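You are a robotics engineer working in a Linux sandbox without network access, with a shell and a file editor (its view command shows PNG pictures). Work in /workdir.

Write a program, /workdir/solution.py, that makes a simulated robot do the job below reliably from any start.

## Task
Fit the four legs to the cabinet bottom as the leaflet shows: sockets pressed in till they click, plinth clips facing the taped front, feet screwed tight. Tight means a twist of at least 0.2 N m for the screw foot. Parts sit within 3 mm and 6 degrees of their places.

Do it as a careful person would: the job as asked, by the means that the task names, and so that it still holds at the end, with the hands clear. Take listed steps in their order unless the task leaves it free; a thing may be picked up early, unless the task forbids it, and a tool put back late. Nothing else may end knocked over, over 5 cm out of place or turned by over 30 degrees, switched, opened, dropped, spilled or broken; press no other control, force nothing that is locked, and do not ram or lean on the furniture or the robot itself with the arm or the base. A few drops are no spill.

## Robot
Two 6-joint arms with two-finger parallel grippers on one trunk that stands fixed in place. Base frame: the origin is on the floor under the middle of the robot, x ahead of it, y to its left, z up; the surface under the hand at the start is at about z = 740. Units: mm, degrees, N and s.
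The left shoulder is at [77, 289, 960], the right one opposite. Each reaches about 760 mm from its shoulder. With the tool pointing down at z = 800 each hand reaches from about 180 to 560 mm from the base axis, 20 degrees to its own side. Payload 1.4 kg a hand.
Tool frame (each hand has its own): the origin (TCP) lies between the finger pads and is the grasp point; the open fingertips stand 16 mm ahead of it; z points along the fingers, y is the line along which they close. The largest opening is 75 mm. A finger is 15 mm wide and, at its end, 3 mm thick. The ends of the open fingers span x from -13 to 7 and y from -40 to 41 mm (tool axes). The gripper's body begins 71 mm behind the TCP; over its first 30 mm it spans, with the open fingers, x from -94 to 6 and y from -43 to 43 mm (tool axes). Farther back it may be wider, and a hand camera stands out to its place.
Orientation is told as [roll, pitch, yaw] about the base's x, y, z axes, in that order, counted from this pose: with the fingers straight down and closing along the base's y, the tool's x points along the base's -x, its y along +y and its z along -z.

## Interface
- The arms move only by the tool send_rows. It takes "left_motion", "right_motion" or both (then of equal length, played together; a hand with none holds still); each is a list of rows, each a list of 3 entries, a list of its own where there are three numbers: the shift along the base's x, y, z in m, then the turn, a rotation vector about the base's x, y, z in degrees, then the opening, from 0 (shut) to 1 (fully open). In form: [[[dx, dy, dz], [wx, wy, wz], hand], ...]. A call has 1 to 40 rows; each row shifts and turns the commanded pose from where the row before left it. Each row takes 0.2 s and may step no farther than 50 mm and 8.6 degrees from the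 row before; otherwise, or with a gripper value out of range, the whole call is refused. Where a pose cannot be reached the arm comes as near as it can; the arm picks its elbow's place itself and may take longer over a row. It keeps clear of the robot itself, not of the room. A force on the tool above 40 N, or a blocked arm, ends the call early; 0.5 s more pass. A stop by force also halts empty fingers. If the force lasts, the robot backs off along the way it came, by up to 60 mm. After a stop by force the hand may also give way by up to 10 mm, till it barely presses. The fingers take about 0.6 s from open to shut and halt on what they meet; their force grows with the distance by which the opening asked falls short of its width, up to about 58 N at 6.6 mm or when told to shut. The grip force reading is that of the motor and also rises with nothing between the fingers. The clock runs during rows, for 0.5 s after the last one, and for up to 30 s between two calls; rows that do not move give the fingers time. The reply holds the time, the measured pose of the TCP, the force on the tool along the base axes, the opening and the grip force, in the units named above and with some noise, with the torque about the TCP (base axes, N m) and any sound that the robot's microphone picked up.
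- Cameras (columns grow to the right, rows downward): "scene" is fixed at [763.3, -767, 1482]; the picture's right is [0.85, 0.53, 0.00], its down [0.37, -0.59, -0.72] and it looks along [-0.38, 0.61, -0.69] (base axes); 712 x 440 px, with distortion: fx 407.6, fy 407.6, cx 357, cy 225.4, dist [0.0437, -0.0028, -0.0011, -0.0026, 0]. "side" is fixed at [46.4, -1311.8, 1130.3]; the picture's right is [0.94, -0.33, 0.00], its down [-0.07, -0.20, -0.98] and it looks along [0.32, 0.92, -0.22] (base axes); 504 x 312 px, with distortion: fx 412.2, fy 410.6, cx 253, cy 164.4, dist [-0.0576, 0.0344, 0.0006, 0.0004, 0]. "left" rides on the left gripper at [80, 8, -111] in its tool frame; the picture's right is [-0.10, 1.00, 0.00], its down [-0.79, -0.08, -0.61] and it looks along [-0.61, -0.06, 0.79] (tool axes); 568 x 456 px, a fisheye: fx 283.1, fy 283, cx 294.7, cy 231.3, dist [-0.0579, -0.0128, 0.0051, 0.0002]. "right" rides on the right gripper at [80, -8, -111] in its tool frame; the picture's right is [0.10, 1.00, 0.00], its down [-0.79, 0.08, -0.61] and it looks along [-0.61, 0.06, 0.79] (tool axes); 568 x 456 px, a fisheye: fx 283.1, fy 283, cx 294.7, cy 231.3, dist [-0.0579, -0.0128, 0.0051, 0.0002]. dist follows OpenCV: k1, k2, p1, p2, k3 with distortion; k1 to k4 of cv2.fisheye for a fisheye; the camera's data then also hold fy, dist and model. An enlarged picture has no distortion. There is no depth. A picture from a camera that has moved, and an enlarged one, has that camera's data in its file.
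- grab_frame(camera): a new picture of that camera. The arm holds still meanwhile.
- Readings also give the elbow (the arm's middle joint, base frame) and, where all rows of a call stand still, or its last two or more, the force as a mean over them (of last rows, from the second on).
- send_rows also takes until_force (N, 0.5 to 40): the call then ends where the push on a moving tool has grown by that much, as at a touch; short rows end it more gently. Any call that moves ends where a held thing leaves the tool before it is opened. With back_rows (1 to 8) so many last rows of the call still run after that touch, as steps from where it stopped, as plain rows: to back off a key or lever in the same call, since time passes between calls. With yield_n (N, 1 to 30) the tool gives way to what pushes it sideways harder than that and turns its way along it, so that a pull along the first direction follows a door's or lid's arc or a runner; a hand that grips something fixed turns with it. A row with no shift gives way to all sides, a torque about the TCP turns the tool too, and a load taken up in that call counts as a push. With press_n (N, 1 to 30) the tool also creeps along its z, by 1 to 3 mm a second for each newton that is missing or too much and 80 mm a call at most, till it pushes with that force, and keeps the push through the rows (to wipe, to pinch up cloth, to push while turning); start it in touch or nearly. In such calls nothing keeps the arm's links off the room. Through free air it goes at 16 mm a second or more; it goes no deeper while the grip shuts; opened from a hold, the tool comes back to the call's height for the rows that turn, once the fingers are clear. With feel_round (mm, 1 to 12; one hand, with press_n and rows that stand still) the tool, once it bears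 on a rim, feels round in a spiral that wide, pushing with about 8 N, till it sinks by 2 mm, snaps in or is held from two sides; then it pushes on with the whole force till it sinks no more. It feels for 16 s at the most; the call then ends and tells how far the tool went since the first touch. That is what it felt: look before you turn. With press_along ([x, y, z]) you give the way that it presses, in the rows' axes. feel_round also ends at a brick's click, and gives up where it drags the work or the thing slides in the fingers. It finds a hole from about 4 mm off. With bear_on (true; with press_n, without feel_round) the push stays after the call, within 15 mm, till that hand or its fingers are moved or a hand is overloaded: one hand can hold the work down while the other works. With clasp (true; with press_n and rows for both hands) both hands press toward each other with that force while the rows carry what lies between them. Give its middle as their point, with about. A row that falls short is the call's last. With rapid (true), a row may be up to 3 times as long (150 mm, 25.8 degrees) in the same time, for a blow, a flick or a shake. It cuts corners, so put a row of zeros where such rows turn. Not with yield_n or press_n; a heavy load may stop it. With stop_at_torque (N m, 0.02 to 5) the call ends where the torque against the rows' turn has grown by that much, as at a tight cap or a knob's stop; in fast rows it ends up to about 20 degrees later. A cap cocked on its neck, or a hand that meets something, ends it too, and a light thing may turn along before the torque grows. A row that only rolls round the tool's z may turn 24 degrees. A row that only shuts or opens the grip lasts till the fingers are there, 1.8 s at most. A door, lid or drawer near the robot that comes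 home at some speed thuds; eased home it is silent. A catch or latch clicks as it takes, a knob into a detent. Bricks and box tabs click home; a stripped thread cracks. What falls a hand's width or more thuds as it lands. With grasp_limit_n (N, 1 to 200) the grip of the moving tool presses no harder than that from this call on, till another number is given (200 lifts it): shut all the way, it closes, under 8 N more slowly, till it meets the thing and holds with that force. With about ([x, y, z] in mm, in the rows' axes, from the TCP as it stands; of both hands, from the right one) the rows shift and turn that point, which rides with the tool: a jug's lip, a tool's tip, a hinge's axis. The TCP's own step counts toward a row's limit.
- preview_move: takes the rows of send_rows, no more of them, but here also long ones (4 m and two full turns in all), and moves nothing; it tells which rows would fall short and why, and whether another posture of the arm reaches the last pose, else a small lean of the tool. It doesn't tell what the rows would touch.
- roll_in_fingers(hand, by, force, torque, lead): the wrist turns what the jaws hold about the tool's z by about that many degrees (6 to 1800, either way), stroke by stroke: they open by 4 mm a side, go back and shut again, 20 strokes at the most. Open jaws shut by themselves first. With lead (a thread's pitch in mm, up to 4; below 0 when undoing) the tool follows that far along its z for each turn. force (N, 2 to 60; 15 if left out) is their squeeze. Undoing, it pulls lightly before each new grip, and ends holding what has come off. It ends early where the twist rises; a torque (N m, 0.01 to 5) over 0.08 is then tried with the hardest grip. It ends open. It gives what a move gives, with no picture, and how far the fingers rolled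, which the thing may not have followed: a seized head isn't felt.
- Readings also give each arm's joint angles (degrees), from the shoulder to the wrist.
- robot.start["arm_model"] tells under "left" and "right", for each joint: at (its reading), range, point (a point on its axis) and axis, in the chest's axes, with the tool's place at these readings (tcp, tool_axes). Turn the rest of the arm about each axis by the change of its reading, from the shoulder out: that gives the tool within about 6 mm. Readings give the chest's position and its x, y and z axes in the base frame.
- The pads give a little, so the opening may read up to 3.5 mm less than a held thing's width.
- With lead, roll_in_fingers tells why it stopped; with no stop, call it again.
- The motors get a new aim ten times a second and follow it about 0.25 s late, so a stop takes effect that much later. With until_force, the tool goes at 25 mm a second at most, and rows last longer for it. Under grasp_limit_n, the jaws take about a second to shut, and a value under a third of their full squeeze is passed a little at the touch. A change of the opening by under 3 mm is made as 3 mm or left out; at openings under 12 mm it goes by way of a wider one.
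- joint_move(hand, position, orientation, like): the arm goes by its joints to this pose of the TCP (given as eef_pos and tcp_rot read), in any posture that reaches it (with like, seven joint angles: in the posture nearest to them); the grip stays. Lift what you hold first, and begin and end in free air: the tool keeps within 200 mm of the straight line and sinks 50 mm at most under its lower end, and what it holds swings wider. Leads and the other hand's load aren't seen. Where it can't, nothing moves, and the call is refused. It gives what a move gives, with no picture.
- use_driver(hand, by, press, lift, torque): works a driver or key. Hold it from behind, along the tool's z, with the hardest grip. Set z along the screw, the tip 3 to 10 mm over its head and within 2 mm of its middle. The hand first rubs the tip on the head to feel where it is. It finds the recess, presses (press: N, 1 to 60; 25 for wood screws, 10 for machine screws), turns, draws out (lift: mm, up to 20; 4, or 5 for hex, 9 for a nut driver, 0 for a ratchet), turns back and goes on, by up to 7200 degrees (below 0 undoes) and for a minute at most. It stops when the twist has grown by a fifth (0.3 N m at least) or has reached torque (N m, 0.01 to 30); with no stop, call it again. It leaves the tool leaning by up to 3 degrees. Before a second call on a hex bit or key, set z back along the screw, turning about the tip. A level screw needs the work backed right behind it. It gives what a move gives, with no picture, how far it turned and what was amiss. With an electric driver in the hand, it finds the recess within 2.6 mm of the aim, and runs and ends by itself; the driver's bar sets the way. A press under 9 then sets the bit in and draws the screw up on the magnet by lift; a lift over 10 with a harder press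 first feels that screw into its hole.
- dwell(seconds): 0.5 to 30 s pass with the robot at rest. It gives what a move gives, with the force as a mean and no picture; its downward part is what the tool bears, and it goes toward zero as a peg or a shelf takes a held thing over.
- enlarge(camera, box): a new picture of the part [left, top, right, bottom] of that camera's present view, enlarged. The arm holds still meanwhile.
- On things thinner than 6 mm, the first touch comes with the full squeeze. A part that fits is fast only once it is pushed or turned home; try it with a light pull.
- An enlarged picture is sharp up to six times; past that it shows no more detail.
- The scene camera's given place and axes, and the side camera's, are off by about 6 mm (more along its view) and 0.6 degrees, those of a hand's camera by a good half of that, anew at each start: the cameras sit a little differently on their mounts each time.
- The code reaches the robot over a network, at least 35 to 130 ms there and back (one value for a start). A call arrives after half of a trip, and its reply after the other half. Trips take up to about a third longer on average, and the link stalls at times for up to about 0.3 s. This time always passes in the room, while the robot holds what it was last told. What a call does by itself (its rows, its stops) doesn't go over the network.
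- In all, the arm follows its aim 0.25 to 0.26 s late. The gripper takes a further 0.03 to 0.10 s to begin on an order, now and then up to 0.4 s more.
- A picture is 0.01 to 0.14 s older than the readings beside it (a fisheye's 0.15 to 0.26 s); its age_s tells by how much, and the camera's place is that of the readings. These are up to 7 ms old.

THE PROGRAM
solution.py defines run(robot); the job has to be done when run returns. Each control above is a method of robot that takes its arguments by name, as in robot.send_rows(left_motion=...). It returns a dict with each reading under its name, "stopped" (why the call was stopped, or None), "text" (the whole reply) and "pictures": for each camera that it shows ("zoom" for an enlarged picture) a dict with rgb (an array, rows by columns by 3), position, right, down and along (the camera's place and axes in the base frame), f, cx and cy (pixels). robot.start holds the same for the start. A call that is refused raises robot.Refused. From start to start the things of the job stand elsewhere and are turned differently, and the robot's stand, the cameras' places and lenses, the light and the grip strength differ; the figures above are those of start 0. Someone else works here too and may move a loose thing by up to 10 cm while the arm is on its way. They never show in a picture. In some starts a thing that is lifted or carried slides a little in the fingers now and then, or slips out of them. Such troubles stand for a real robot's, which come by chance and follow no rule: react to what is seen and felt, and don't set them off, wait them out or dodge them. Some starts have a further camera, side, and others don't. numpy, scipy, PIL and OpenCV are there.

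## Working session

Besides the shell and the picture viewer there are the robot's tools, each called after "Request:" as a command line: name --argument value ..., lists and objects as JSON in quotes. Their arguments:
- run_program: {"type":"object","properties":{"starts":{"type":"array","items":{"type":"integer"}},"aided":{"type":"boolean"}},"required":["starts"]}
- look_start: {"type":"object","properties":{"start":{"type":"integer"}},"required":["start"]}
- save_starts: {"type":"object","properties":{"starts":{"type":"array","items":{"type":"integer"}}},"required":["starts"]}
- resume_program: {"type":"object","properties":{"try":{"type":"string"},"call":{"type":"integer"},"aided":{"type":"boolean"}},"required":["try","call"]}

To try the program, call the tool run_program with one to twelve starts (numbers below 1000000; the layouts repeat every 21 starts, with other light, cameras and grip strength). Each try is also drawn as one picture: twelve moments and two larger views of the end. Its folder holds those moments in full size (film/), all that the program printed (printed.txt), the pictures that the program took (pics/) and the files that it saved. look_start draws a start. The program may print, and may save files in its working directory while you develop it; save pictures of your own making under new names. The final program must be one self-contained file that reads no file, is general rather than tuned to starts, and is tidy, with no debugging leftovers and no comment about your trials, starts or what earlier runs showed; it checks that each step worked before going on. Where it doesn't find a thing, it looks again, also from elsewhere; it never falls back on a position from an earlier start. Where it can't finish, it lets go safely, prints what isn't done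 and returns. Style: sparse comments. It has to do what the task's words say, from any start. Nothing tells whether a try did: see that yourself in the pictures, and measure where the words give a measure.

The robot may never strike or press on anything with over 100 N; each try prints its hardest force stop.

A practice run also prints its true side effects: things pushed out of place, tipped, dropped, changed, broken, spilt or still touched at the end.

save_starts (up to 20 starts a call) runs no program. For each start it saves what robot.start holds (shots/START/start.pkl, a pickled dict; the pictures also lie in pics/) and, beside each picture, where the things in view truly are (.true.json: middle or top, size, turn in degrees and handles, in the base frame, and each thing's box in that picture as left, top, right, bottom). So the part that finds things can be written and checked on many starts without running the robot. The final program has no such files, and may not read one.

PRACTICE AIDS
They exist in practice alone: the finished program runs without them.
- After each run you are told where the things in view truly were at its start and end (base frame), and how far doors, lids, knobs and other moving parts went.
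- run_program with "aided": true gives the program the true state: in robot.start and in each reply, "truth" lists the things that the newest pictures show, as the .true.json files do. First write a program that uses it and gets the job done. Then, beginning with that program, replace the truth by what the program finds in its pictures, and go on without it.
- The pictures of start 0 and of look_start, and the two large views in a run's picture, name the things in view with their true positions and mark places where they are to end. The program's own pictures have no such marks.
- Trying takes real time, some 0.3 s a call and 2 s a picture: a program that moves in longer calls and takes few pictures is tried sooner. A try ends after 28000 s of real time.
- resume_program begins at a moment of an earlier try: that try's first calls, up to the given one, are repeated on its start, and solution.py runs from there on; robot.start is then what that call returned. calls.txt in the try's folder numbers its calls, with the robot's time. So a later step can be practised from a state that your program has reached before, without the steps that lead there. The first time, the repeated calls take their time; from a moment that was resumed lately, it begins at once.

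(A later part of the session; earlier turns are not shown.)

```bash
cd /workdir && wc -l src/*.py && cat src/a_base.py && cat src/d_arm.py
```

```text
   113 src/a_base.py
   198 src/b_shapes.py
   246 src/c_vision.py
   425 src/d_arm.py
    35 src/devlog.py
    27 src/e1.py
    39 src/e2.py
    39 src/e3.py
    26 src/e4.py
    40 src/e5.py
    61 src/e6.py
    34 src/e7.py
    39 src/e8.py
    45 src/e9.py
   218 src/e_find.py
   321 src/f_plan.py
   579 src/g_job.py
    36 src/kin0.py
   107 src/trace.py
  2628 total
"""Fits four legs to a cabinet bottom: sockets, tubes, plinth clips, then feet.

Both arms are first calibrated by looking at the panel. Parts are found by fitting their
shapes to the hand cameras' pictures; a small planner chooses grasps, and set-downs where a
part has to change hands or be turned. Units: mm and radians; DEG marks degrees.
"""
import itertools

import cv2
import numpy as np
from scipy.spatial import ConvexHull
from scipy.spatial.transform import Rotation

DEG = np.pi / 180
EX, EY, EZ = np.eye(3)
HANDS = ('left', 'right')
TABLE_Z = 740.0
BOARD_Z = TABLE_Z + 9
PANEL_Z = TABLE_Z + 18
LEGS = [(-92, -104), (92, -104), (-92, 104), (92, 104)]
TOOL_DOWN = np.diag([-1.0, 1.0, -1.0])


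class Trouble(Exception):
    """A step did not work out as planned."""


class Lost(Trouble):
    """A part is no longer where it was last known to be."""

    def __init__(self, message, pose):
        super().__init__(message)
        self.pose = pose


# ---------------------------------------------------------------- poses

def norm(v):
    return float(np.linalg.norm(v))


def dot(a, b):
    return (a * b).sum(-1)


def unit(v):
    v = np.asarray(v, float)
    return v / (np.linalg.norm(v, axis=-1, keepdims=True) + 1e-12)


def wrap(angle, period=2 * np.pi):
    return (angle + period / 2) % period - period / 2


def rot(vector):
    return cv2.Rodrigues(np.array(vector, float))[0]


def rotvec(R):
    return Rotation.from_matrix(R).as_rotvec()


def frame(p=(0, 0, 0), R=None):
    M = np.eye(4)
    M[:3, 3] = p
    if R is not None:
        M[:3, :3] = R
    return M


def turn(axis, angle):
    return frame(R=rot(axis * angle))


def level(x, y, z, yaw=0.0):
    return frame((x, y, z), rot(EZ * yaw))


def inv(M):
    return frame(-M[:3, :3].T @ M[:3, 3], M[:3, :3].T)


def apply(M, points):
    return np.asarray(points, float) @ M[:3, :3].T + M[:3, 3]


def nudge(M, step):
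    """M shifted and turned about its own origin, in the outer frame's axes."""
    return frame(M[:3, 3] + step[:3], rot(step[3:]) @ M[:3, :3])


def offset(A, B):
    """The step that nudges A onto B."""
    return np.r_[B[:3, 3] - A[:3, 3], rotvec(B[:3, :3] @ A[:3, :3].T)]


def raised(M, dz):
    return frame(M[:3, 3] + EZ * dz, M[:3, :3])


def yaw_of(M):
    return float(np.arctan2(M[1, 0] - M[0, 1], M[0, 0] + M[1, 1]))


def lean_of(M):
    return float(np.arccos(np.clip(M[2, 2], -1, 1)))


def tool_pose(p, heading, tilt):
    """Fingers down, then leaned by tilt toward the heading, with the camera behind them."""
    return frame(p, rot(EZ * heading) @ rot(-EY * tilt) @ TOOL_DOWN)


# ---------------------------------------------------------------- the arms

FULL_OPENING = 75.0
FINGERS = {side: finger_shape([side]) for side in (-1, 1)}
PALM = palm_shape()
PANEL = panel_shape()
JOINTS = [0, 1, 3, 4, 5, 6]


class Chain:
    """Kinematics of one arm as its motors tell them."""

    def __init__(self, model, chest):
        self.rest = np.array(model['at'])[JOINTS] * DEG
        self.limits = np.array(model['range'])[JOINTS] * DEG
        self.points = np.array(model['point'])[JOINTS] + chest
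        self.axes = unit(np.array(model['axis'])[JOINTS])
        u, _, vt = np.linalg.svd(np.array(model['tool_axes']).T)
        self.tool = frame(np.array(model['tcp']) + chest, u @ vt)
        P, A = self.points, self.axes
        wrist = P[5] + A[5] * ((P[4] - P[5]) @ A[5])
        self.wrist = apply(inv(self.tool), wrist)
        self.base = P[0]
        self.shoulder = (norm((P[1] - P[0])[:2]), P[1][2])
        self.links = (norm(P[2] - P[1]), norm(P[3] - P[2]), norm(wrist - P[3]))
        self.signs, self.zero = np.ones(6), np.zeros(6)
        at_rest = self.solve(self.tool)[0]
        self.signs = np.sign(np.diag(self.solve(np.array([self.forward(self.rest + 0.01 * e) for e in np.eye(6)]))[0] - at_rest))
        self.zero = self.rest - self.signs * at_rest

    def forward(self, q, joints=False):
        M, points, axes = np.eye(4), [], []
        for p, a, angle in zip(self.points, self.axes, q - self.rest):
            points.append(M[:3, :3] @ p + M[:3, 3])
            axes.append(M[:3, :3] @ a)
            R = rot(a * angle)
            M = M @ frame(p - R @ p, R)
        return (M @ self.tool, np.array(points), np.array(axes)) if joints else M @ self.tool

    def solve(self, M, bend=0.0):
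        """Joint angles for a stack of poses, with the elbow bent at least so far, and the reach in mm left unused."""
        x, z = M[..., :3, 0], M[..., :3, 2]
        wrist = M[..., :3, :3] @ self.wrist + M[..., :3, 3]
        d = wrist - self.base
        swing = np.arctan2(d[..., 1], d[..., 0])
        out = np.stack([np.cos(swing), np.sin(swing), 0 * swing], -1)
        across = np.cross(EZ, out)
        pitch = np.arctan2(dot(z, out), z[..., 2]) % (2 * np.pi)
        upper, fore, drop = self.links
        r = dot(d, out) - self.shoulder[0] - drop * np.sin(pitch)
        h = wrist[..., 2] - self.shoulder[1] - drop * np.cos(pitch)
        span = np.hypot(r, h)
        elbow = np.arccos(np.clip((span ** 2 - upper ** 2 - fore ** 2) / (2 * upper * fore), -1, np.cos(bend)))
        lift = np.arctan2(r, h) - np.arctan2(fore * np.sin(elbow), upper + fore * np.cos(elbow))
        hinge = unit(np.cross(across, z))
        roll = np.arctan2(dot(np.cross(hinge, x), z), dot(hinge, x))
        angles = np.stack([swing, lift, elbow, pitch - lift - elbow, np.arcsin(np.clip(dot(z, across), -1, 1)), roll], -1)
        return self.zero + self.signs * angles, upper + fore - span


class Arm:
    """One arm with its camera. Poses are true ones, through a calibration against the panel."""

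    SPREADS = np.r_[30, 30, 8, np.array([1.0, 1.0, 5.0]) * DEG,            # base
                    0.8, 0.8, 0.8, np.full(3, 0.5 * DEG),                  # camera
                    np.array([0.1, 1.5, 1.5, 4, 3, 5]) * DEG,              # joint zeros
                    np.array([0.08, 0.08, 0.5, 0.5]) * DEG,                # sag per N m
                    np.array([0.04, 0.05, 0.05]) * DEG, 1.5, 1.5, 1.5]     # play, link lengths
    PLAY = np.array([0.14, 0.05, 0.05]) * DEG
    STIFFNESS = np.array([80.0, 80, 80, 10, 10, 10])
    FRICTION = np.array([0.12, 0.42, 0.2, 0.26, 0.26, 0.22]) * DEG
    MOST_LAG = np.array([0.6, 1.5, 1.5, 1.5, 1.0, 1.0]) * DEG
    LOOSE_JOINTS = [0, 4, 5]
    MARGINS = np.array([3, 3, 3, 2.5, 12, 4]) * DEG
    MOST_WRIST_TORQUE = 2.0

    def __init__(self, link, name):
        self.link, self.name = link, name
        self.side = 1 if name == 'left' else -1
        self.chain = Chain(link.reply['arm_model'][name], np.array(link.reply['chest position']))
        self.camera = inv(self.reading()) @ camera_pose(link.reply['pictures'][name])
        self.errors, self.sights, self.gain = np.zeros(len(self.SPREADS)), [], np.ones(3)
        self.q = self.aim = self.command = self.chain.solve(self.reading())[0]
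        self.lag, self.heading, self.play = np.zeros(6), np.zeros(6), np.zeros(3)
        self.rows, self.trail = [], []
        self.opening = FULL_OPENING
        self.load = self.grasp = None

    def reading(self):
        reply = self.link.reply
        R = Rotation.from_euler('xyz', reply[self.name + '_tcp_rot'], degrees=True).as_matrix()
        return frame(reply[self.name + '_eef_pos'], R @ TOOL_DOWN)

    def width(self):
        return self.link.reply[self.name + '_gripper_width']

    def twist(self):
        """The torque with which the work resists a clockwise turn."""
        return self.link.reply[self.name + '_ft_torque'][2]

    def track(self, q):
        self.play = self.play_after(q)
        self.q = q

    def play_after(self, q):
        return np.clip(self.play + (q - self.q)[self.LOOSE_JOINTS] / self.PLAY, -1, 1)

    def true_camera(self, reading, play, errors=None):
        e = self.errors if errors is None else errors
        q = self.chain.solve(reading)[0]
        M, P, A = self.chain.forward(q, True)
        weights = np.array([14, 10, 8, 9]) / 1000
        centres = np.array([(P[1] + P[2]) / 2, (P[2] + P[3]) / 2, (P[3] + P[4]) / 2, apply(M, (-30, 0, -110))])
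        moments = [A[j] @ np.cross(weights[j - 1:] @ (centres[j - 1:] - P[j]), -EZ) for j in range(1, 5)]
        q = q + e[12:18]
        q[1:5] += e[18:22] * (moments - np.array([10, 5, 0, 0]))
        q[self.LOOSE_JOINTS] += (e[22:25] - self.PLAY) * play
        stretch = frame(e[25:28] @ unit(P[2:5] - P[1:4]))
        C = stretch @ self.chain.forward(q) @ inv(M) @ reading @ self.camera @ frame(e[6:9], rot(e[9:12]))
        return self.base_error(e) @ C

    @staticmethod
    def base_error(e):
        middle = np.array([450, 0, PANEL_Z])
        return frame(middle + e[:3], rot(e[3:6])) @ frame(-middle)

    def pose(self):
        return self.true_camera(self.reading(), self.play) @ inv(self.camera)

    def reading_for(self, M, play=None):
        """What the motors have to read for the tool to be truly at M."""
        reading = self.chain.forward(self.joints_for(M)[0])
        for _ in range(3):
            now = self.play_after(self.chain.solve(reading)[0]) if play is None else play
            reading = nudge(reading, offset(self.true_camera(reading, now) @ inv(self.camera), M))
        return reading

    def joints_for(self, M):
        """Joint readings for a stack of true poses, and how far in mm each is from the arm's limits."""
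        e = self.errors
        flange = inv(self.base_error(e)) @ M @ self.camera @ inv(self.camera @ frame(e[6:9], rot(e[9:12])))
        q, spare = self.chain.solve(flange, 15 * DEG)
        q = q - e[12:18]
        room = np.minimum(q - self.chain.limits[:, 0], self.chain.limits[:, 1] - q) - self.MARGINS
        return q, np.minimum(spare - 6, 2 * room.min(-1) / DEG)

    def pose_at(self, q):
        e = self.errors
        return (self.base_error(e) @ self.chain.forward(q + e[12:18]) @ self.camera @ frame(e[6:9], rot(e[9:12]))
                @ inv(self.camera))

    def within_reach(self, M):
        q, room = self.joints_for(M)
        return M if room > 0 else self.pose_at(q)

    def held(self):
        """The load's pose in tool axes."""
        return self.camera @ self.load.pose

    def carrying(self, pose):
        """The tool's pose that brings the load to this one."""
        return pose @ inv(self.held())

    def misfit(self):
        return np.median([norm(offset(self.true_camera(reading, play), C)[:3]) for reading, play, C, _ in self.sights])

    def calibrate(self, view, information):
        """Takes in where the camera truly was for this view."""
        spread = np.linalg.inv(information) + np.linalg.inv(slack(0.25, 0.25, 0.05, 0.05))
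        self.sights.append((view.reading, view.play, view.pose, np.linalg.cholesky(np.linalg.inv(spread)).T))

        def misses(x):
            return np.concatenate([L @ offset(self.true_camera(reading, play, x * self.SPREADS), C)
                                   for reading, play, C, L in self.sights])

        x = self.errors / self.SPREADS
        for _ in range(2):
            r = misses(x)
            J = np.array([misses(x + 1e-3 * e) - r for e in np.eye(len(x))]).T * 1e3
            weight = np.ones(len(r))
            for _ in range(4):
                step = -np.linalg.solve(J.T @ (weight[:, None] * J) + np.eye(len(x)), J.T @ (weight * r) + x)
                weight = np.repeat(1 / (1 + ((r + J @ step).reshape(-1, 6) ** 2).mean(1) / 9), 6)
            x = x + step
        self.errors = x * self.SPREADS

    def find_fingers(self, views):
        """Corrects the camera's place on the hand from how the open fingers show."""
        hand = Body(finger_shape((-1, 1), FULL_OPENING), inv(self.camera))
        for view in views:
            view.riders = [hand, Body(PALM, hand.pose)]
        fit(views, [hand], {hand: slack(6, 8, 0.05, 0.05)}, reach=8)
        self.camera = inv(hand.pose)
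        for view in views:
            view.riders = self.riders()

    def riders(self):
        back = inv(self.camera)
        bodies = [Body(FINGERS[side], back @ frame((0, side * self.width() / 2, 0))) for side in (-1, 1)]
        return bodies + [Body(PALM, back)] + ([self.load] if self.load else [])

    def look(self, points=None, margin=10):
        """A new view: the whole picture, or the part with these points enlarged."""
        pose = self.true_camera(self.reading(), self.play)
        if points is None:
            picture = self.link.call('grab_frame', camera=self.name)['pictures'][self.name]
        else:
            whole = self.link.whole[self.name]
            uv = whole.pixels(apply(inv(pose), points))
            half = min(max(np.ptp(uv, axis=0).max() / 2 + margin, 48), 150)
            middle = np.clip((uv.min(0) + uv.max(0)) / 2, half, whole.size - half - 1)
            corners = np.rint(np.r_[middle - half, middle + half]).astype(int)
            picture = self.link.call('enlarge', camera=self.name, box=corners.tolist())['pictures']['zoom']
        view = View(picture, pose, self.gain, self.riders())
        view.reading, view.play = self.reading(), self.play
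        return view

    def queue(self, commands, wait=0):
        """Adds rows that command these joint angles, then rows that stand still. Nothing moves before send."""
        steps = []
        for q in commands:
            q = np.clip(q, *self.chain.limits.T)
            step = offset(self.chain.forward(self.command), self.chain.forward(q))
            count = int(max(norm(step[:3]) / 48, norm(step[3:]) / (8.4 * DEG))) + 1
            steps += [step / count] * count
            self.command = q
            self.trail.append(q)
        self.rows += [[(step[:3] / 1000).tolist(), (step[3:] / DEG).tolist(), self.opening / FULL_OPENING]
                      for step in steps + [np.zeros(6)] * wait]
        return self

    def send(self, wait=1, free=True, **options):
        """Plays the queued rows and tells whether they were stopped; free means that they end touching nothing."""
        rows, trail, stopped = self.queue([], wait).rows, self.trail, None
        self.rows, self.trail = [], []
        while rows and not stopped:
            stopped = self.link.call('send_rows', **{self.name + '_motion': rows[:40]}, **options)['stopped']
            rows = rows[40:]
        self.aim = self.chain.solve(self.reading())[0]
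        if len(trail) > 2:
            self.track(self.aim - (trail[-1] - trail[-3]))
        self.track(self.aim)
        if stopped:
            self.command, self.lag, self.heading = self.q, np.zeros(6), np.zeros(6)
        elif free:
            self.lag = np.clip(self.command - self.q, -self.MOST_LAG, self.MOST_LAG)
        if self.load and self.width() < self.grasp.width - 12:
            pose, self.load = self.pose() @ self.held(), None
            raise Lost('it slipped out of the fingers', pose)
        if stopped and free:
            raise Trouble(stopped)
        return bool(stopped)

    def follow(self, path, force=None, point=None, twist=0.0):
        """Queues these joint readings, leading each joint by its friction and by what a force and a twist take."""
        for q in path:
            heading = np.clip(self.heading + (q - self.aim) / (0.08 * DEG), -1, 1)
            self.lag = self.lag + self.FRICTION * (heading - self.heading)
            self.heading, self.aim = heading, q
            self.queue([q + self.lag + (0 if force is None else self.lead(q, force, point, twist))])
        return self

    def sweep(self, path):
        """Queues a smooth move through a list of joint readings."""
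        path = np.array([self.aim, *path])
        dense = np.vstack([np.linspace(a, b, 3, endpoint=False) for a, b in zip(path, path[1:])] + [path[-1:]])
        poses = [self.chain.forward(q) for q in dense]
        gaps = [offset(a, b) for a, b in zip(poses, poses[1:])]
        length = np.r_[0, np.cumsum([max(norm(g[:3]) / 42, norm(g[3:]) / (7.6 * DEG), 1e-6) for g in gaps])]
        count = int(length[-1] + 2.6)
        speed = np.minimum(1, np.minimum(np.arange(count) + 1, count - np.arange(count)) / 2.5)
        marks = np.cumsum(speed) / speed.sum() * length[-1]
        return self.follow(np.array([np.interp(marks, length, column) for column in dense.T]).T)

    def glide(self, M, speed=12.0):
        """Queues a straight move of the tool to M, at about speed mm a row."""
        start = self.chain.forward(self.aim)
        step = offset(start, self.reading_for(self.within_reach(M)))
        count = int(max(norm(step[:3]) / speed, norm(step[3:]) / (5 * DEG))) + 1
        return self.follow(self.chain.solve(np.array([nudge(start, step * (i + 1) / count) for i in range(count)]))[0])

    def jacobian(self, q, point):
        """How a point of the tool moves, and the tool turns, with each joint."""
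        M, P, A = self.chain.forward(q, True)
        return np.c_[np.cross(A, apply(M, point) - P), A].T

    def settle(self, M, point=(0, 0, 0), within=0.5, tries=8):
        """Corrects until this point of the tool is where M has it."""
        for _ in range(tries):
            now = self.pose()
            miss, twist = apply(M, point) - apply(now, point), offset(now, M)[3:]
            straight = norm(twist) < 0.8 * DEG
            if norm(miss[:2]) < within and abs(miss[2]) < 1.5 and straight:
                return
            J = self.jacobian(self.q, point)
            step = np.r_[np.linalg.solve(J[:3, :3], miss), 0, 0, 0] if straight else np.linalg.solve(J, np.r_[miss, twist])
            step[abs(step) * np.linalg.norm(J[:3] + 100 * J[3:], axis=0) < 0.25] = 0
            self.follow([self.q + step * min(1, 3 * DEG / (abs(step).max() + 1e-9))]).send(2)

    def lead(self, q, force, point, twist=0.0):
        """How far the joints must be led for this point of the tool to push with a force (N) and a twist (N m).

        Where that would be too much for the wrist, the push is slanted toward the fingers' line.
        """
        J = self.jacobian(q, point)
        lever, force = J[:3, 3] / 1000, np.array(force, float)
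        excess = lever @ force - np.clip(lever @ force, -self.MOST_WRIST_TORQUE, self.MOST_WRIST_TORQUE)
        force[:2] -= excess * lever[:2] / (lever[:2] @ lever[:2] + 1e-9)
        return J.T @ np.r_[force / 1000, 0, 0, twist] / self.STIFFNESS

    def bear(self, force, point=(0, 0, 0), twist=0.0, rows=3):
        """Queues a push from where the tool stands."""
        goal = self.aim + self.lag + self.lead(self.aim, force, point, twist)
        return self.queue(np.linspace(self.command, goal, rows + 1)[1:])

    def relax(self):
        self.lag, self.heading = self.lag - self.FRICTION * self.heading, np.zeros(6)
        return self.bear((0, 0, 0), rows=1 + int(abs(self.command - self.aim).max() / (3 * DEG)))

    def grip(self, width):
        self.opening = width
        return self.queue([], 2)


class Link:
    """The robot, with its newest readings and the sounds heard."""

    def __init__(self, robot):
        self.robot, self.reply, self.heard = robot, robot.start, ''
        self.whole = {name: View(robot.start['pictures'][name], np.eye(4)) for name in HANDS}

    def call(self, name, **arguments):
        try:
            reply = getattr(self.robot, name)(**arguments)
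        except self.robot.Refused as refusal:
            raise Trouble(f'{name} was refused: {refusal}') from refusal
        if 'left_eef_pos' in reply:
            self.reply = reply
        self.heard += str(reply.get('heard') or '')
        return reply


# ---------------------------------------------------------------- the panel

def white_gain(rgb):
    white = np.median(rgb.reshape(-1, 3), 0) + 1e-3
    return white[1] / white


def plan_view(view, colour, points, bodies=()):
    """How well the colour fits at each of a grid of points; nan where it can't be seen."""
    uv, seen = view.project(points)
    values = view.likeness(view.colours(uv), colour)
    seen &= view.colours(uv).max(-1) > 6
    seen[seen] = ~view.hidden(points[seen], bodies, grow=2)
    return np.where(seen, values, np.nan)


def find_panel(view, near=(450, 0), within=220):
    """The panel's rough pose: a white rectangle with yellow tape along one short side."""
    cell = 5.0
    xs, ys = np.arange(100, 900, cell), np.arange(-450, 450, cell)
    grid = np.stack([*np.meshgrid(xs, ys), np.full((len(ys), len(xs)), PANEL_Z)], -1)
    yellow = np.nan_to_num(plan_view(view, 'yellow', grid)).astype(np.float32)
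    white = np.nan_to_num(plan_view(view, 'white', grid) + yellow - 0.5).astype(np.float32)
    patch = np.stack(np.meshgrid(*[np.arange(-48, 49) * cell] * 2), -1)
    best, allowed = (0, None), np.hypot(xs - near[0], ys[:, None] - near[1]) < within
    for yaw, size in itertools.product(np.arange(0, 360, 4) * DEG, (0.92, 1.0, 1.08)):
        x, y = np.moveaxis(patch @ rot(EZ * yaw)[:2, :2] / size, -1, 0)
        out = np.maximum(abs(x) - 132, abs(y) - 150)
        outline = (out < 0) * (0.3 + 0.7 * (out > -25)) - 1.0 * ((out > 3) & (out < 25))
        tape = 3.0 * ((abs(x) < 55) & (abs(y + 132) < 18))
        score = allowed * (cv2.filter2D(white, -1, np.float32(outline)) + cv2.filter2D(yellow, -1, np.float32(tape)))
        row, column = np.unravel_index(score.argmax(), score.shape)
        if score[row, column] > best[0]:
            best = (score[row, column], level(xs[column], ys[row], PANEL_Z, yaw))
    if best[1] is None:
        raise Trouble('the panel does not show')
    return best[1]


def sight_panel(view, panel, others=(), rough=False):
    """Corrects the view's pose from the panel's edges; returns the share found and the information."""
    start, best = view.pose, (0, view.pose, None)
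    for reach in ((40, 20, 60) if rough else (0, 15, 40)):
        view.pose = start
        if reach:
            fit([view], [panel], {view: slack(12, 12, 4, 4)}, others, reach, 2.5)
        information = fit([view], [panel], {view: slack(15, 15, 5, 5)}, others, 6)
        share = rate([view], panel, others)[0]
        if share > best[0]:
            best = (share, view.pose, information[view])
        if best[0] > 0.8:
            break
    view.pose = best[1]
    return best[0], best[2]


def panel_poses(arm, panel, count, clear):
    """Postures, as unlike each other as may be, from which the camera sees most of the panel."""
    rng = np.random.default_rng(0)
    middle = panel.pose[:3, 3]
    marks = apply(panel.pose, PANEL.points[::6])
    probe, options = arm.link.whole[arm.name], []
    probe.riders = arm.riders()
    for _ in range(1500):
        p = middle + rng.uniform((-220, -160, 130), (80, 160, 210)) + EY * arm.side * 70
        M = tool_pose(p, rng.uniform(-130, 130) * DEG, rng.uniform(-25, 55) * DEG) @ turn(EX, rng.uniform(-12, 12) * DEG)
        q, room = arm.joints_for(M)
        probe.pose = M @ arm.camera
        if room < 8 or probe.pose[2, 3] < PANEL_Z + 150 or p[0] < 300 or arm.side * p[1] < -40 or not clear(M):
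            continue
        uv, seen = probe.project(marks)
        if (seen & (uv[:, 1] > 15) & ~probe.hidden(marks, ())).mean() > 0.7:
            options.append(q)
    chosen = [arm.q]
    while options and len(chosen) <= count:
        gaps = np.linalg.norm((np.array(options)[:, None] - chosen) * (0.7, 1, 1, 1, 1, 0.6), axis=2).min(1)
        chosen.append(options.pop(int(gaps.argmax())))
    tour = [chosen.pop(0)]
    while chosen:
        tour.append(chosen.pop(int(np.argmin([abs(q - tour[-1]).max() for q in chosen]))))
    return tour[1:]
```

```bash
cd /workdir && cat src/f_plan.py
```

```text
# ---------------------------------------------------------------- grasps and plans

FINGER_POINTS = np.array([(x, y, z + 1.1) for z, edge, *faces in FINGER_SECTIONS[1:] for y in faces
                          for x in np.linspace(edge, 6, int((6 - edge) / 24) + 2)])
BODY_POINTS = np.array([*itertools.product(np.linspace(-98, 9, 5), np.linspace(-47, 47, 5), (-60,)),
                        *itertools.product((-98, -45, 9), (-47, 0, 47), (-90,)),
                        *itertools.product((15, 40, 62), (-16, 16), (-108,)),
                        *((x, y, z) for x, z in ((70, -120), (90, -102), (106, -124), (85, -139)) for y in (-23, 0, 23)),
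                        *(circle(34, -170, 6) - 44 * EX)])
HOVER = 45.0
NEVER = 1e6
STEP_COST = 10.0


def hand_points(opening):
    """Points on the outside of the hand, in tool axes."""
    finger = FINGER_POINTS + EY * opening / 2
    return np.vstack([finger, finger * (1, -1, 1), BODY_POINTS])


class Grasp:
    """The tool's pose in a part's frame; only a final grasp leaves the part free to be fitted."""

    def __init__(self, pose, width, opening, final=True, cost=0.0):
        self.pose, self.width, self.opening, self.final, self.cost = pose, width, opening, final, cost
        self.points = apply(pose, hand_points(opening))

    def moved(self, pose):
        return Grasp(pose, self.width, self.opening, self.final, self.cost)


def hold(point, heading, tilt, pad=(-3, 0, 0)):
    """The tool's pose that lays this spot of the pads beside a point of the part."""
    return tool_pose(point, heading * DEG, tilt * DEG) @ frame(-np.array(pad, float))


def tip_depth(tilt):
    """How far the fingertips reach under the point they hold."""
    points = apply(hold((0, 0, 0), 0, tilt), FINGER_POINTS)
    return -points[abs(points[:, 0]) < 40, 2].min()


def all_grasps(kind):
    """For round parts only one line of closing is listed, as they may be taken at any spin."""
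    upright, steep = np.arange(-50, 61, 5), np.r_[-140:-55:5, 60:141:5]
    grasps = []

    def add(width, opening, headings, tilts, point, final=True, cost=0.0, **options):
        for heading, tilt in itertools.product(headings, tilts):
            where = point(tilt) if callable(point) else point
            grasps.append(Grasp(hold(where, heading, tilt, **options), width, opening, final, cost))

    if kind is SOCKET:
        add(38.1, 56, range(30, 360, 60), np.r_[-50:101:5], lambda tilt: (0, 0, 7 + tip_depth(tilt)))
        add(38.1, 56, range(30, 360, 60), np.r_[37:91:3], (0, 0, 22), cost=1.0, pad=(-1, 0, 7))
        add(52, 68, (90, 270), range(-180, 180, 10), (0, 0, 3), False, 2)
        add(66, 75, (0, 180), range(-180, 180, 10), (0, 0, 3), False, 4)
    elif kind is TUBE:
        # The hexagon has to show in the camera.
        add(32, 56, [0], upright[upright >= 10], (0, 0, 62))
        add(32, 56, [0], upright[upright < 10], (0, 0, 62), cost=2)
        add(32, 56, [0], np.r_[35:66:5], (0, 0, 60), cost=0.3, pad=(-1, 0, 5))
        add(32, 56, [0], np.r_[-55:-30:5], (0, 0, 60), cost=2, pad=(-1, 0, 5))
        add(32, 56, [0], steep, (0, 0, 46), False, 0.5, pad=(-1, 0, 5))
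    elif kind is CLIP:
        add(41.4, 60, (70, 90, 110, 250, 270, 290), upright, lambda tilt: (0, 0, 4 + tip_depth(tilt)))
        add(49.8, 68, (0, 180), upright, lambda tilt: (0, -7, 4 + tip_depth(tilt)), cost=1.5)
        add(41.4, 60, (90, 270), steep, (0, 0, 10), False, 1)
        add(49.8, 68, (0, 180), steep, (0, -7, 10), False, 2)
    else:
        add(57.2, 75, [0], upright, (0, 0, 41))
        add(57.2, 75, [0], steep, (0, 0, 39), False, 0.5)
        add(37.4, 60, [0], np.r_[-180:-119:10, 120:171:10], (0, 0, 8), False, 1)

    def clear(grasp):
        inside = apply(inv(grasp.pose), kind.filling)
        fingers = min(FINGERS[side].distance(inside - EY * side * grasp.width / 2).min() for side in (-1, 1))
        return fingers > -0.5 and PALM.distance(inside).min() > 4

    return [grasp for grasp in grasps if clear(grasp)]


GRASPS = {kind: all_grasps(kind) for kind in KINDS}
SEAT_Z = {SOCKET: 0.0, TUBE: 4.0, CLIP: 27.5, FOOT: 82.0}
ENTRY = {SOCKET: 10.0, TUBE: 23.5, CLIP: 72.5, FOOT: 18.0}      # heights over the seat at the first touch
FIRST_TWIST = 40 * DEG


def is_round(kind):
    return kind in (TUBE, FOOT)


def seats(kind, leg, panel):
    """The poses in which a part is fitted at a leg."""
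    count = kind.fold or 24
    return np.array([panel.pose @ level(*leg, SEAT_Z[kind], 2 * np.pi * i / count) for i in range(count)])


class Bench:
    """What is known of the things on the table."""

    def __init__(self):
        self.panel = self.leaflet = None
        self.loose, self.fitted = [], {}

    def parts(self, *but):
        return [part for part in [*self.loose, *self.fitted.values()] if part not in but]

    def bodies(self, *but):
        return [self.panel] + self.parts(*but)

    def missing(self, kind):
        return kind.count - sum(part.kind is kind for part in self.parts())

    def whereabouts(self, kind):
        """Where a part of this kind is likeliest to lie."""
        return next((part for part in self.loose if part.kind is kind), self.panel).pose

    def on_panel(self):
        return [part for part in self.parts() if (abs(apply(inv(self.panel.pose), part.middle())[:2]) < (132, 150)).all()]

    def move_panel(self, pose):
        """Takes what is on the panel along, and tells how far its corners go."""
        change, corners = pose @ inv(self.panel.pose), apply(self.panel.pose, PANEL.corners)
        for body in [*self.on_panel(), self.panel]:
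            body.pose = change @ body.pose
        return np.linalg.norm(apply(change, corners) - corners, axis=1).max()

    def seat_of(self, part, leg):
        """Of the poses that a part may have at this leg, the one nearest to its own."""
        return min(seats(part.kind, leg, self.panel), key=lambda seat: norm(seat[:3, :3] - part.pose[:3, :3]))

    def miss(self, part, leg):
        """How far a part is from its seat: sideways, upward, in lean and in yaw."""
        step = offset(self.seat_of(part, leg), part.pose)
        return np.array([norm(step[:2]), step[2], lean_of(part.pose) / DEG, abs(step[5]) / DEG])

    def away_from(self, pose):
        """The parts that aren't on the upright line through this pose."""
        return [part for part in self.parts() if norm(part.pose[:2, 3] - pose[:2, 3]) > 10]


class Relief:
    """A height map of what stands on the table, grown sideways by a margin."""

    CELL = 3.0
    ORIGIN = np.array([-60.0, -810.0])
    GRID = np.stack(np.meshgrid(np.arange(-60, 960, CELL), np.arange(-810, 810, CELL), indexing='ij'), -1).astype(np.float32)

    def __init__(self, bench, parts, margin=5, ground=None, floor=PANEL_Z + 1):
        x, y = np.moveaxis(self.GRID, -1, 0)
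        heights = np.full(x.shape, floor, np.float32)
        if ground is not None:
            heights[np.hypot(x - ground[0], y - ground[1]) < 80] = min(ground[2], floor)
        if bench.panel and floor < PANEL_Z + 2:
            across, along = self.local(bench.panel.pose)
            heights[(abs(across) < 132) & (abs(along) < 150)] = PANEL_Z
        if bench.leaflet is not None:
            ahead, aside = self.local(bench.leaflet)
            heights = np.where(abs(aside) < 216, np.maximum(heights, np.minimum(TABLE_Z + 1.8 * (ahead + 6), 1010)), heights)
        # The robot's beam and shoulders.
        heights[x < 175] = 880
        heights[np.hypot(x - 60, abs(y) - 300) < 70] = 1300
        for part in parts:
            points = apply(part.pose, np.r_[part.kind.filling, part.shape.points])
            np.maximum.at(heights, self.cells(points), points[:, 2])
        size = 2 * round(margin / self.CELL) + 1
        self.heights = cv2.dilate(np.float32(heights), cv2.getStructuringElement(cv2.MORPH_ELLIPSE, (size, size)))

    def local(self, pose):
        x, y = self.GRID[:, 0, 0, None] - pose[0, 3], self.GRID[0, :, 1] - pose[1, 3]
        return x * pose[0, 0] + y * pose[1, 0], x * pose[0, 1] + y * pose[1, 1]

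    def cells(self, points):
        index = np.rint((points[..., :2] - self.ORIGIN) / self.CELL).astype(int)
        return index[..., 0].clip(0, self.GRID.shape[0] - 1), index[..., 1].clip(0, self.GRID.shape[1] - 1)

    def clearance(self, points):
        """How high the lowest of each set of points is over what lies under it."""
        return (points[..., 2] - self.heights[self.cells(points)]).min(-1)


def grasp_costs(arm, poses, grasps, relief, rise=15):
    """The cost of each grasp at each pose of a part, with the hand coming straight down; NEVER where it can't be."""
    costs = np.full((len(poses), len(grasps)), NEVER, np.float32)
    holds, points = np.array([grasp.pose for grasp in grasps]), np.array([grasp.points for grasp in grasps], np.float32)
    batch = 12000 // len(grasps) + 1
    for first in range(0, len(poses), batch):
        tools = poses[first:first + batch, None] @ holds
        rows, columns = np.nonzero((tools[..., 2, 2] < -0.45) & (abs(tools[..., 2, 1]) < 0.5))
        tools = tools[rows, columns]
        room = np.minimum(arm.joints_for(tools)[1], arm.joints_for(frame(EZ * rise) @ tools)[1])
        rows, columns, tools, room = (each[room > 0] for each in (rows + first, columns, tools, room))
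        M = np.float32(poses[rows])
        gap = relief.clearance(points[columns] @ M[:, :3, :3].transpose(0, 2, 1) + M[:, None, :3, 3])
        lean, roll = np.arccos(-tools[:, 2, 2].clip(-1, 1)), abs(tools[:, 2, 1])
        cost = 40 / (room + 8) + 4 / (gap.clip(0, 12) + 0.5) + 1.5 * lean ** 2 + 3 * roll
        costs[rows, columns] = np.where(gap > 1.5, cost, NEVER)
    return costs


def spun(kind, pose, grasps):
    """Every way to take a part at this pose, each with the number of the listed grasp that it is a turned copy of."""
    if not is_round(kind):
        return list(enumerate(grasps))
    first = np.arctan2(pose[2, 1], pose[2, 0]) if abs(pose[2, 2]) < 0.95 else 0.0
    return [(i, grasp.moved(turn(EZ, first + spin) @ grasp.pose))
            for spin in np.arange(0, 360, 15) * DEG for i, grasp in enumerate(grasps)]


class Planner:
    """Finds the cheapest way to bring a part of one kind to a leg, by way of set-downs on the panel if need be."""

    def __init__(self, arms, bench, kind):
        self.arms, self.bench, self.panel, self.kind = arms, bench, bench.panel, kind
        self.grasps = GRASPS[kind]
        self.relief = self.stations = self.groups = self.extra = self.table = None
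        self.onwards = {}

    def at_seat(self, arm, leg, grasps):
        """The cost of fitting with each grasp, and the seat that it takes."""
        kind, poses = self.kind, seats(self.kind, leg, self.panel)
        relief = Relief(self.bench, self.bench.away_from(poses[0]))
        costs = grasp_costs(arm, poses, grasps, relief, ENTRY[kind] + 12)
        if kind is FOOT:
            costs = np.maximum(costs, grasp_costs(arm, poses @ turn(EZ, -FIRST_TWIST), grasps, relief, ENTRY[kind]))
        if kind is SOCKET:
            costs += 6 * (1 + (poses[:, None] @ np.array([grasp.pose for grasp in grasps]))[..., 2, 2])
        return costs.min(0) + [0 if grasp.final else NEVER for grasp in grasps], poses[costs.argmin(0)]

    def lay_out(self):
        """Lists the free places on the panel with every way to rest there, and what each grasp costs at each."""
        self.relief, stations, groups, extra = Relief(self.bench, self.bench.parts()), [], [], []
        around = Relief(self.bench, self.bench.parts(), 14)
        for place in itertools.product((-90, -45, 0, 45, 90), (-105, -52, 0, 52, 105)):
            holes = np.linalg.norm(np.array(LEGS) - place, axis=1).min()
            for rest in self.kind.rests[self.kind is SOCKET:2 if self.kind is TUBE else None]:
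                upright = abs(rest[2, 2]) > 0.99
                spins = np.arange(0, 360, 15 if upright else 180) * DEG if is_round(self.kind) else [0.0]
                for yaw in [0.0] if is_round(self.kind) and upright else np.arange(0, 360, 15) * DEG:
                    pose = self.panel.pose @ level(*place, 0, yaw) @ rest
                    points = apply(pose, self.kind.filling[::5])
                    if holes > 40 and around.heights[around.cells(points)].max() < PANEL_Z + 2:
                        groups += [len(stations)] * len(spins)
                        extra += [3 * (abs(rest[2, 2]) < 0.7)] * len(spins)
                        stations += [pose @ turn(EZ, spin) for spin in spins]
        self.stations, self.groups = np.array(stations).reshape(-1, 4, 4), np.array(groups, int)
        self.extra = STEP_COST + np.array(extra)
        own = np.array([grasp.cost for grasp in self.grasps])
        self.table = {arm: grasp_costs(arm, self.stations, self.grasps, self.relief) + own for arm in self.arms}

    def onward(self, leg):
        """What the rest of the way costs from each station, and from each grasp by way of a station."""
        if leg in self.onwards:
            return self.onwards[leg]
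        if self.table is None:
            self.lay_out()
        copies = spun(self.kind, np.eye(4), self.grasps)
        held = {arm: np.full(len(self.grasps), NEVER) for arm in self.arms}
        for arm in self.arms:
            np.minimum.at(held[arm], [i for i, _ in copies], self.at_seat(arm, leg, [grasp for _, grasp in copies])[0])
        for _ in range(4):
            costs = np.min([(self.table[arm] + held[arm]).min(1) for arm in self.arms], 0)
            best = np.full(len(costs), NEVER)
            np.minimum.at(best, self.groups, costs)
            rest = best[self.groups] + self.extra
            by_station = {arm: (self.table[arm] + rest[:, None]).min(0, initial=NEVER) for arm in self.arms}
            held = {arm: np.minimum(held[arm], by_station[arm]) for arm in self.arms}
        self.onwards[leg] = rest, by_station
        return rest, by_station

    def ways(self, part, leg, obstacles):
        """(cost, arm, grasp) for each way to pick the part up for this leg."""
        copies = spun(self.kind, part.pose, self.grasps)
        relief = Relief(self.bench, obstacles, ground=(*part.middle()[:2], part.corners()[:, 2].min()))
        options = []
        for arm in self.arms:
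            costs = grasp_costs(arm, part.pose[None], [grasp for _, grasp in copies], relief)[0]
            usable = [(cost + grasp.cost, i, grasp) for cost, (i, grasp) in zip(costs, copies) if cost < NEVER]
            if usable:
                direct = self.at_seat(arm, leg, [grasp for *_, grasp in usable])[0]
                options += [(arm, *each, fitting) for each, fitting in zip(usable, direct)]
        if options and min(cost + fitting for _, cost, _, _, fitting in options) > 1.2 * STEP_COST:
            by_station = self.onward(leg)[1]
            options = [(arm, cost, i, grasp, min(fitting, by_station[arm][i])) for arm, cost, i, grasp, fitting in options]
        return [(cost + rest, arm, grasp) for arm, cost, _, grasp, rest in options if cost + rest < NEVER]

    def destination(self, arm, grasp, leg):
        """Where to put a held part: (its pose there, whether that is the seat), or None."""
        (direct,), (seat,) = self.at_seat(arm, leg, [grasp])
        if direct < STEP_COST:
            return seat, True
        rest = self.onward(leg)[0]
        spin = np.arctan2(-grasp.pose[0, 1], grasp.pose[1, 1]) if is_round(self.kind) else 0.0
        poses = self.stations @ turn(EZ, -spin)
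        costs = grasp_costs(arm, poses, [grasp], self.relief)[:, 0] + rest
        if min(direct, costs.min(initial=NEVER)) >= NEVER:
            return None
        return (seat, True) if direct <= costs.min(initial=NEVER) else (poses[costs.argmin()], False)

    def stroke(self, seat, preferred):
        """How to turn a foot far in one go: (arm, grasp, first yaw, last yaw), the yaws counted from the seat's."""
        step = 5 * DEG
        poses = np.array([raised(seat, -4) @ turn(EZ, step * i) for i in range(72)])
        grasps = [grasp for grasp in self.grasps if grasp.final]
        relief, options = Relief(self.bench, self.bench.away_from(seat), 9), []
        leans = np.array([1 + grasp.pose[2, 2] for grasp in grasps])
        for arm in self.arms:
            costs = grasp_costs(arm, poses, grasps, relief, 30)
            for most, bonus in ((3.5, 10), (NEVER, 0)):
                runs = np.zeros(len(grasps))
                for i in range(144):
                    runs = (runs + 1) * (costs[i % 72] < most)
                    merits = np.minimum(runs, 40) + bonus + 4 * (arm is preferred) - 8 * leans
                    j = np.where(runs > 4, merits, -NEVER).argmax()
                    if runs[j] > 4:
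                        options.append((merits[j], arm, grasps[j], step * i, step * (i - min(runs[j], 46) + 2)))
        if not options:
            raise Trouble('no room to turn the foot')
        return max(options, key=lambda option: option[0])[1:]
```

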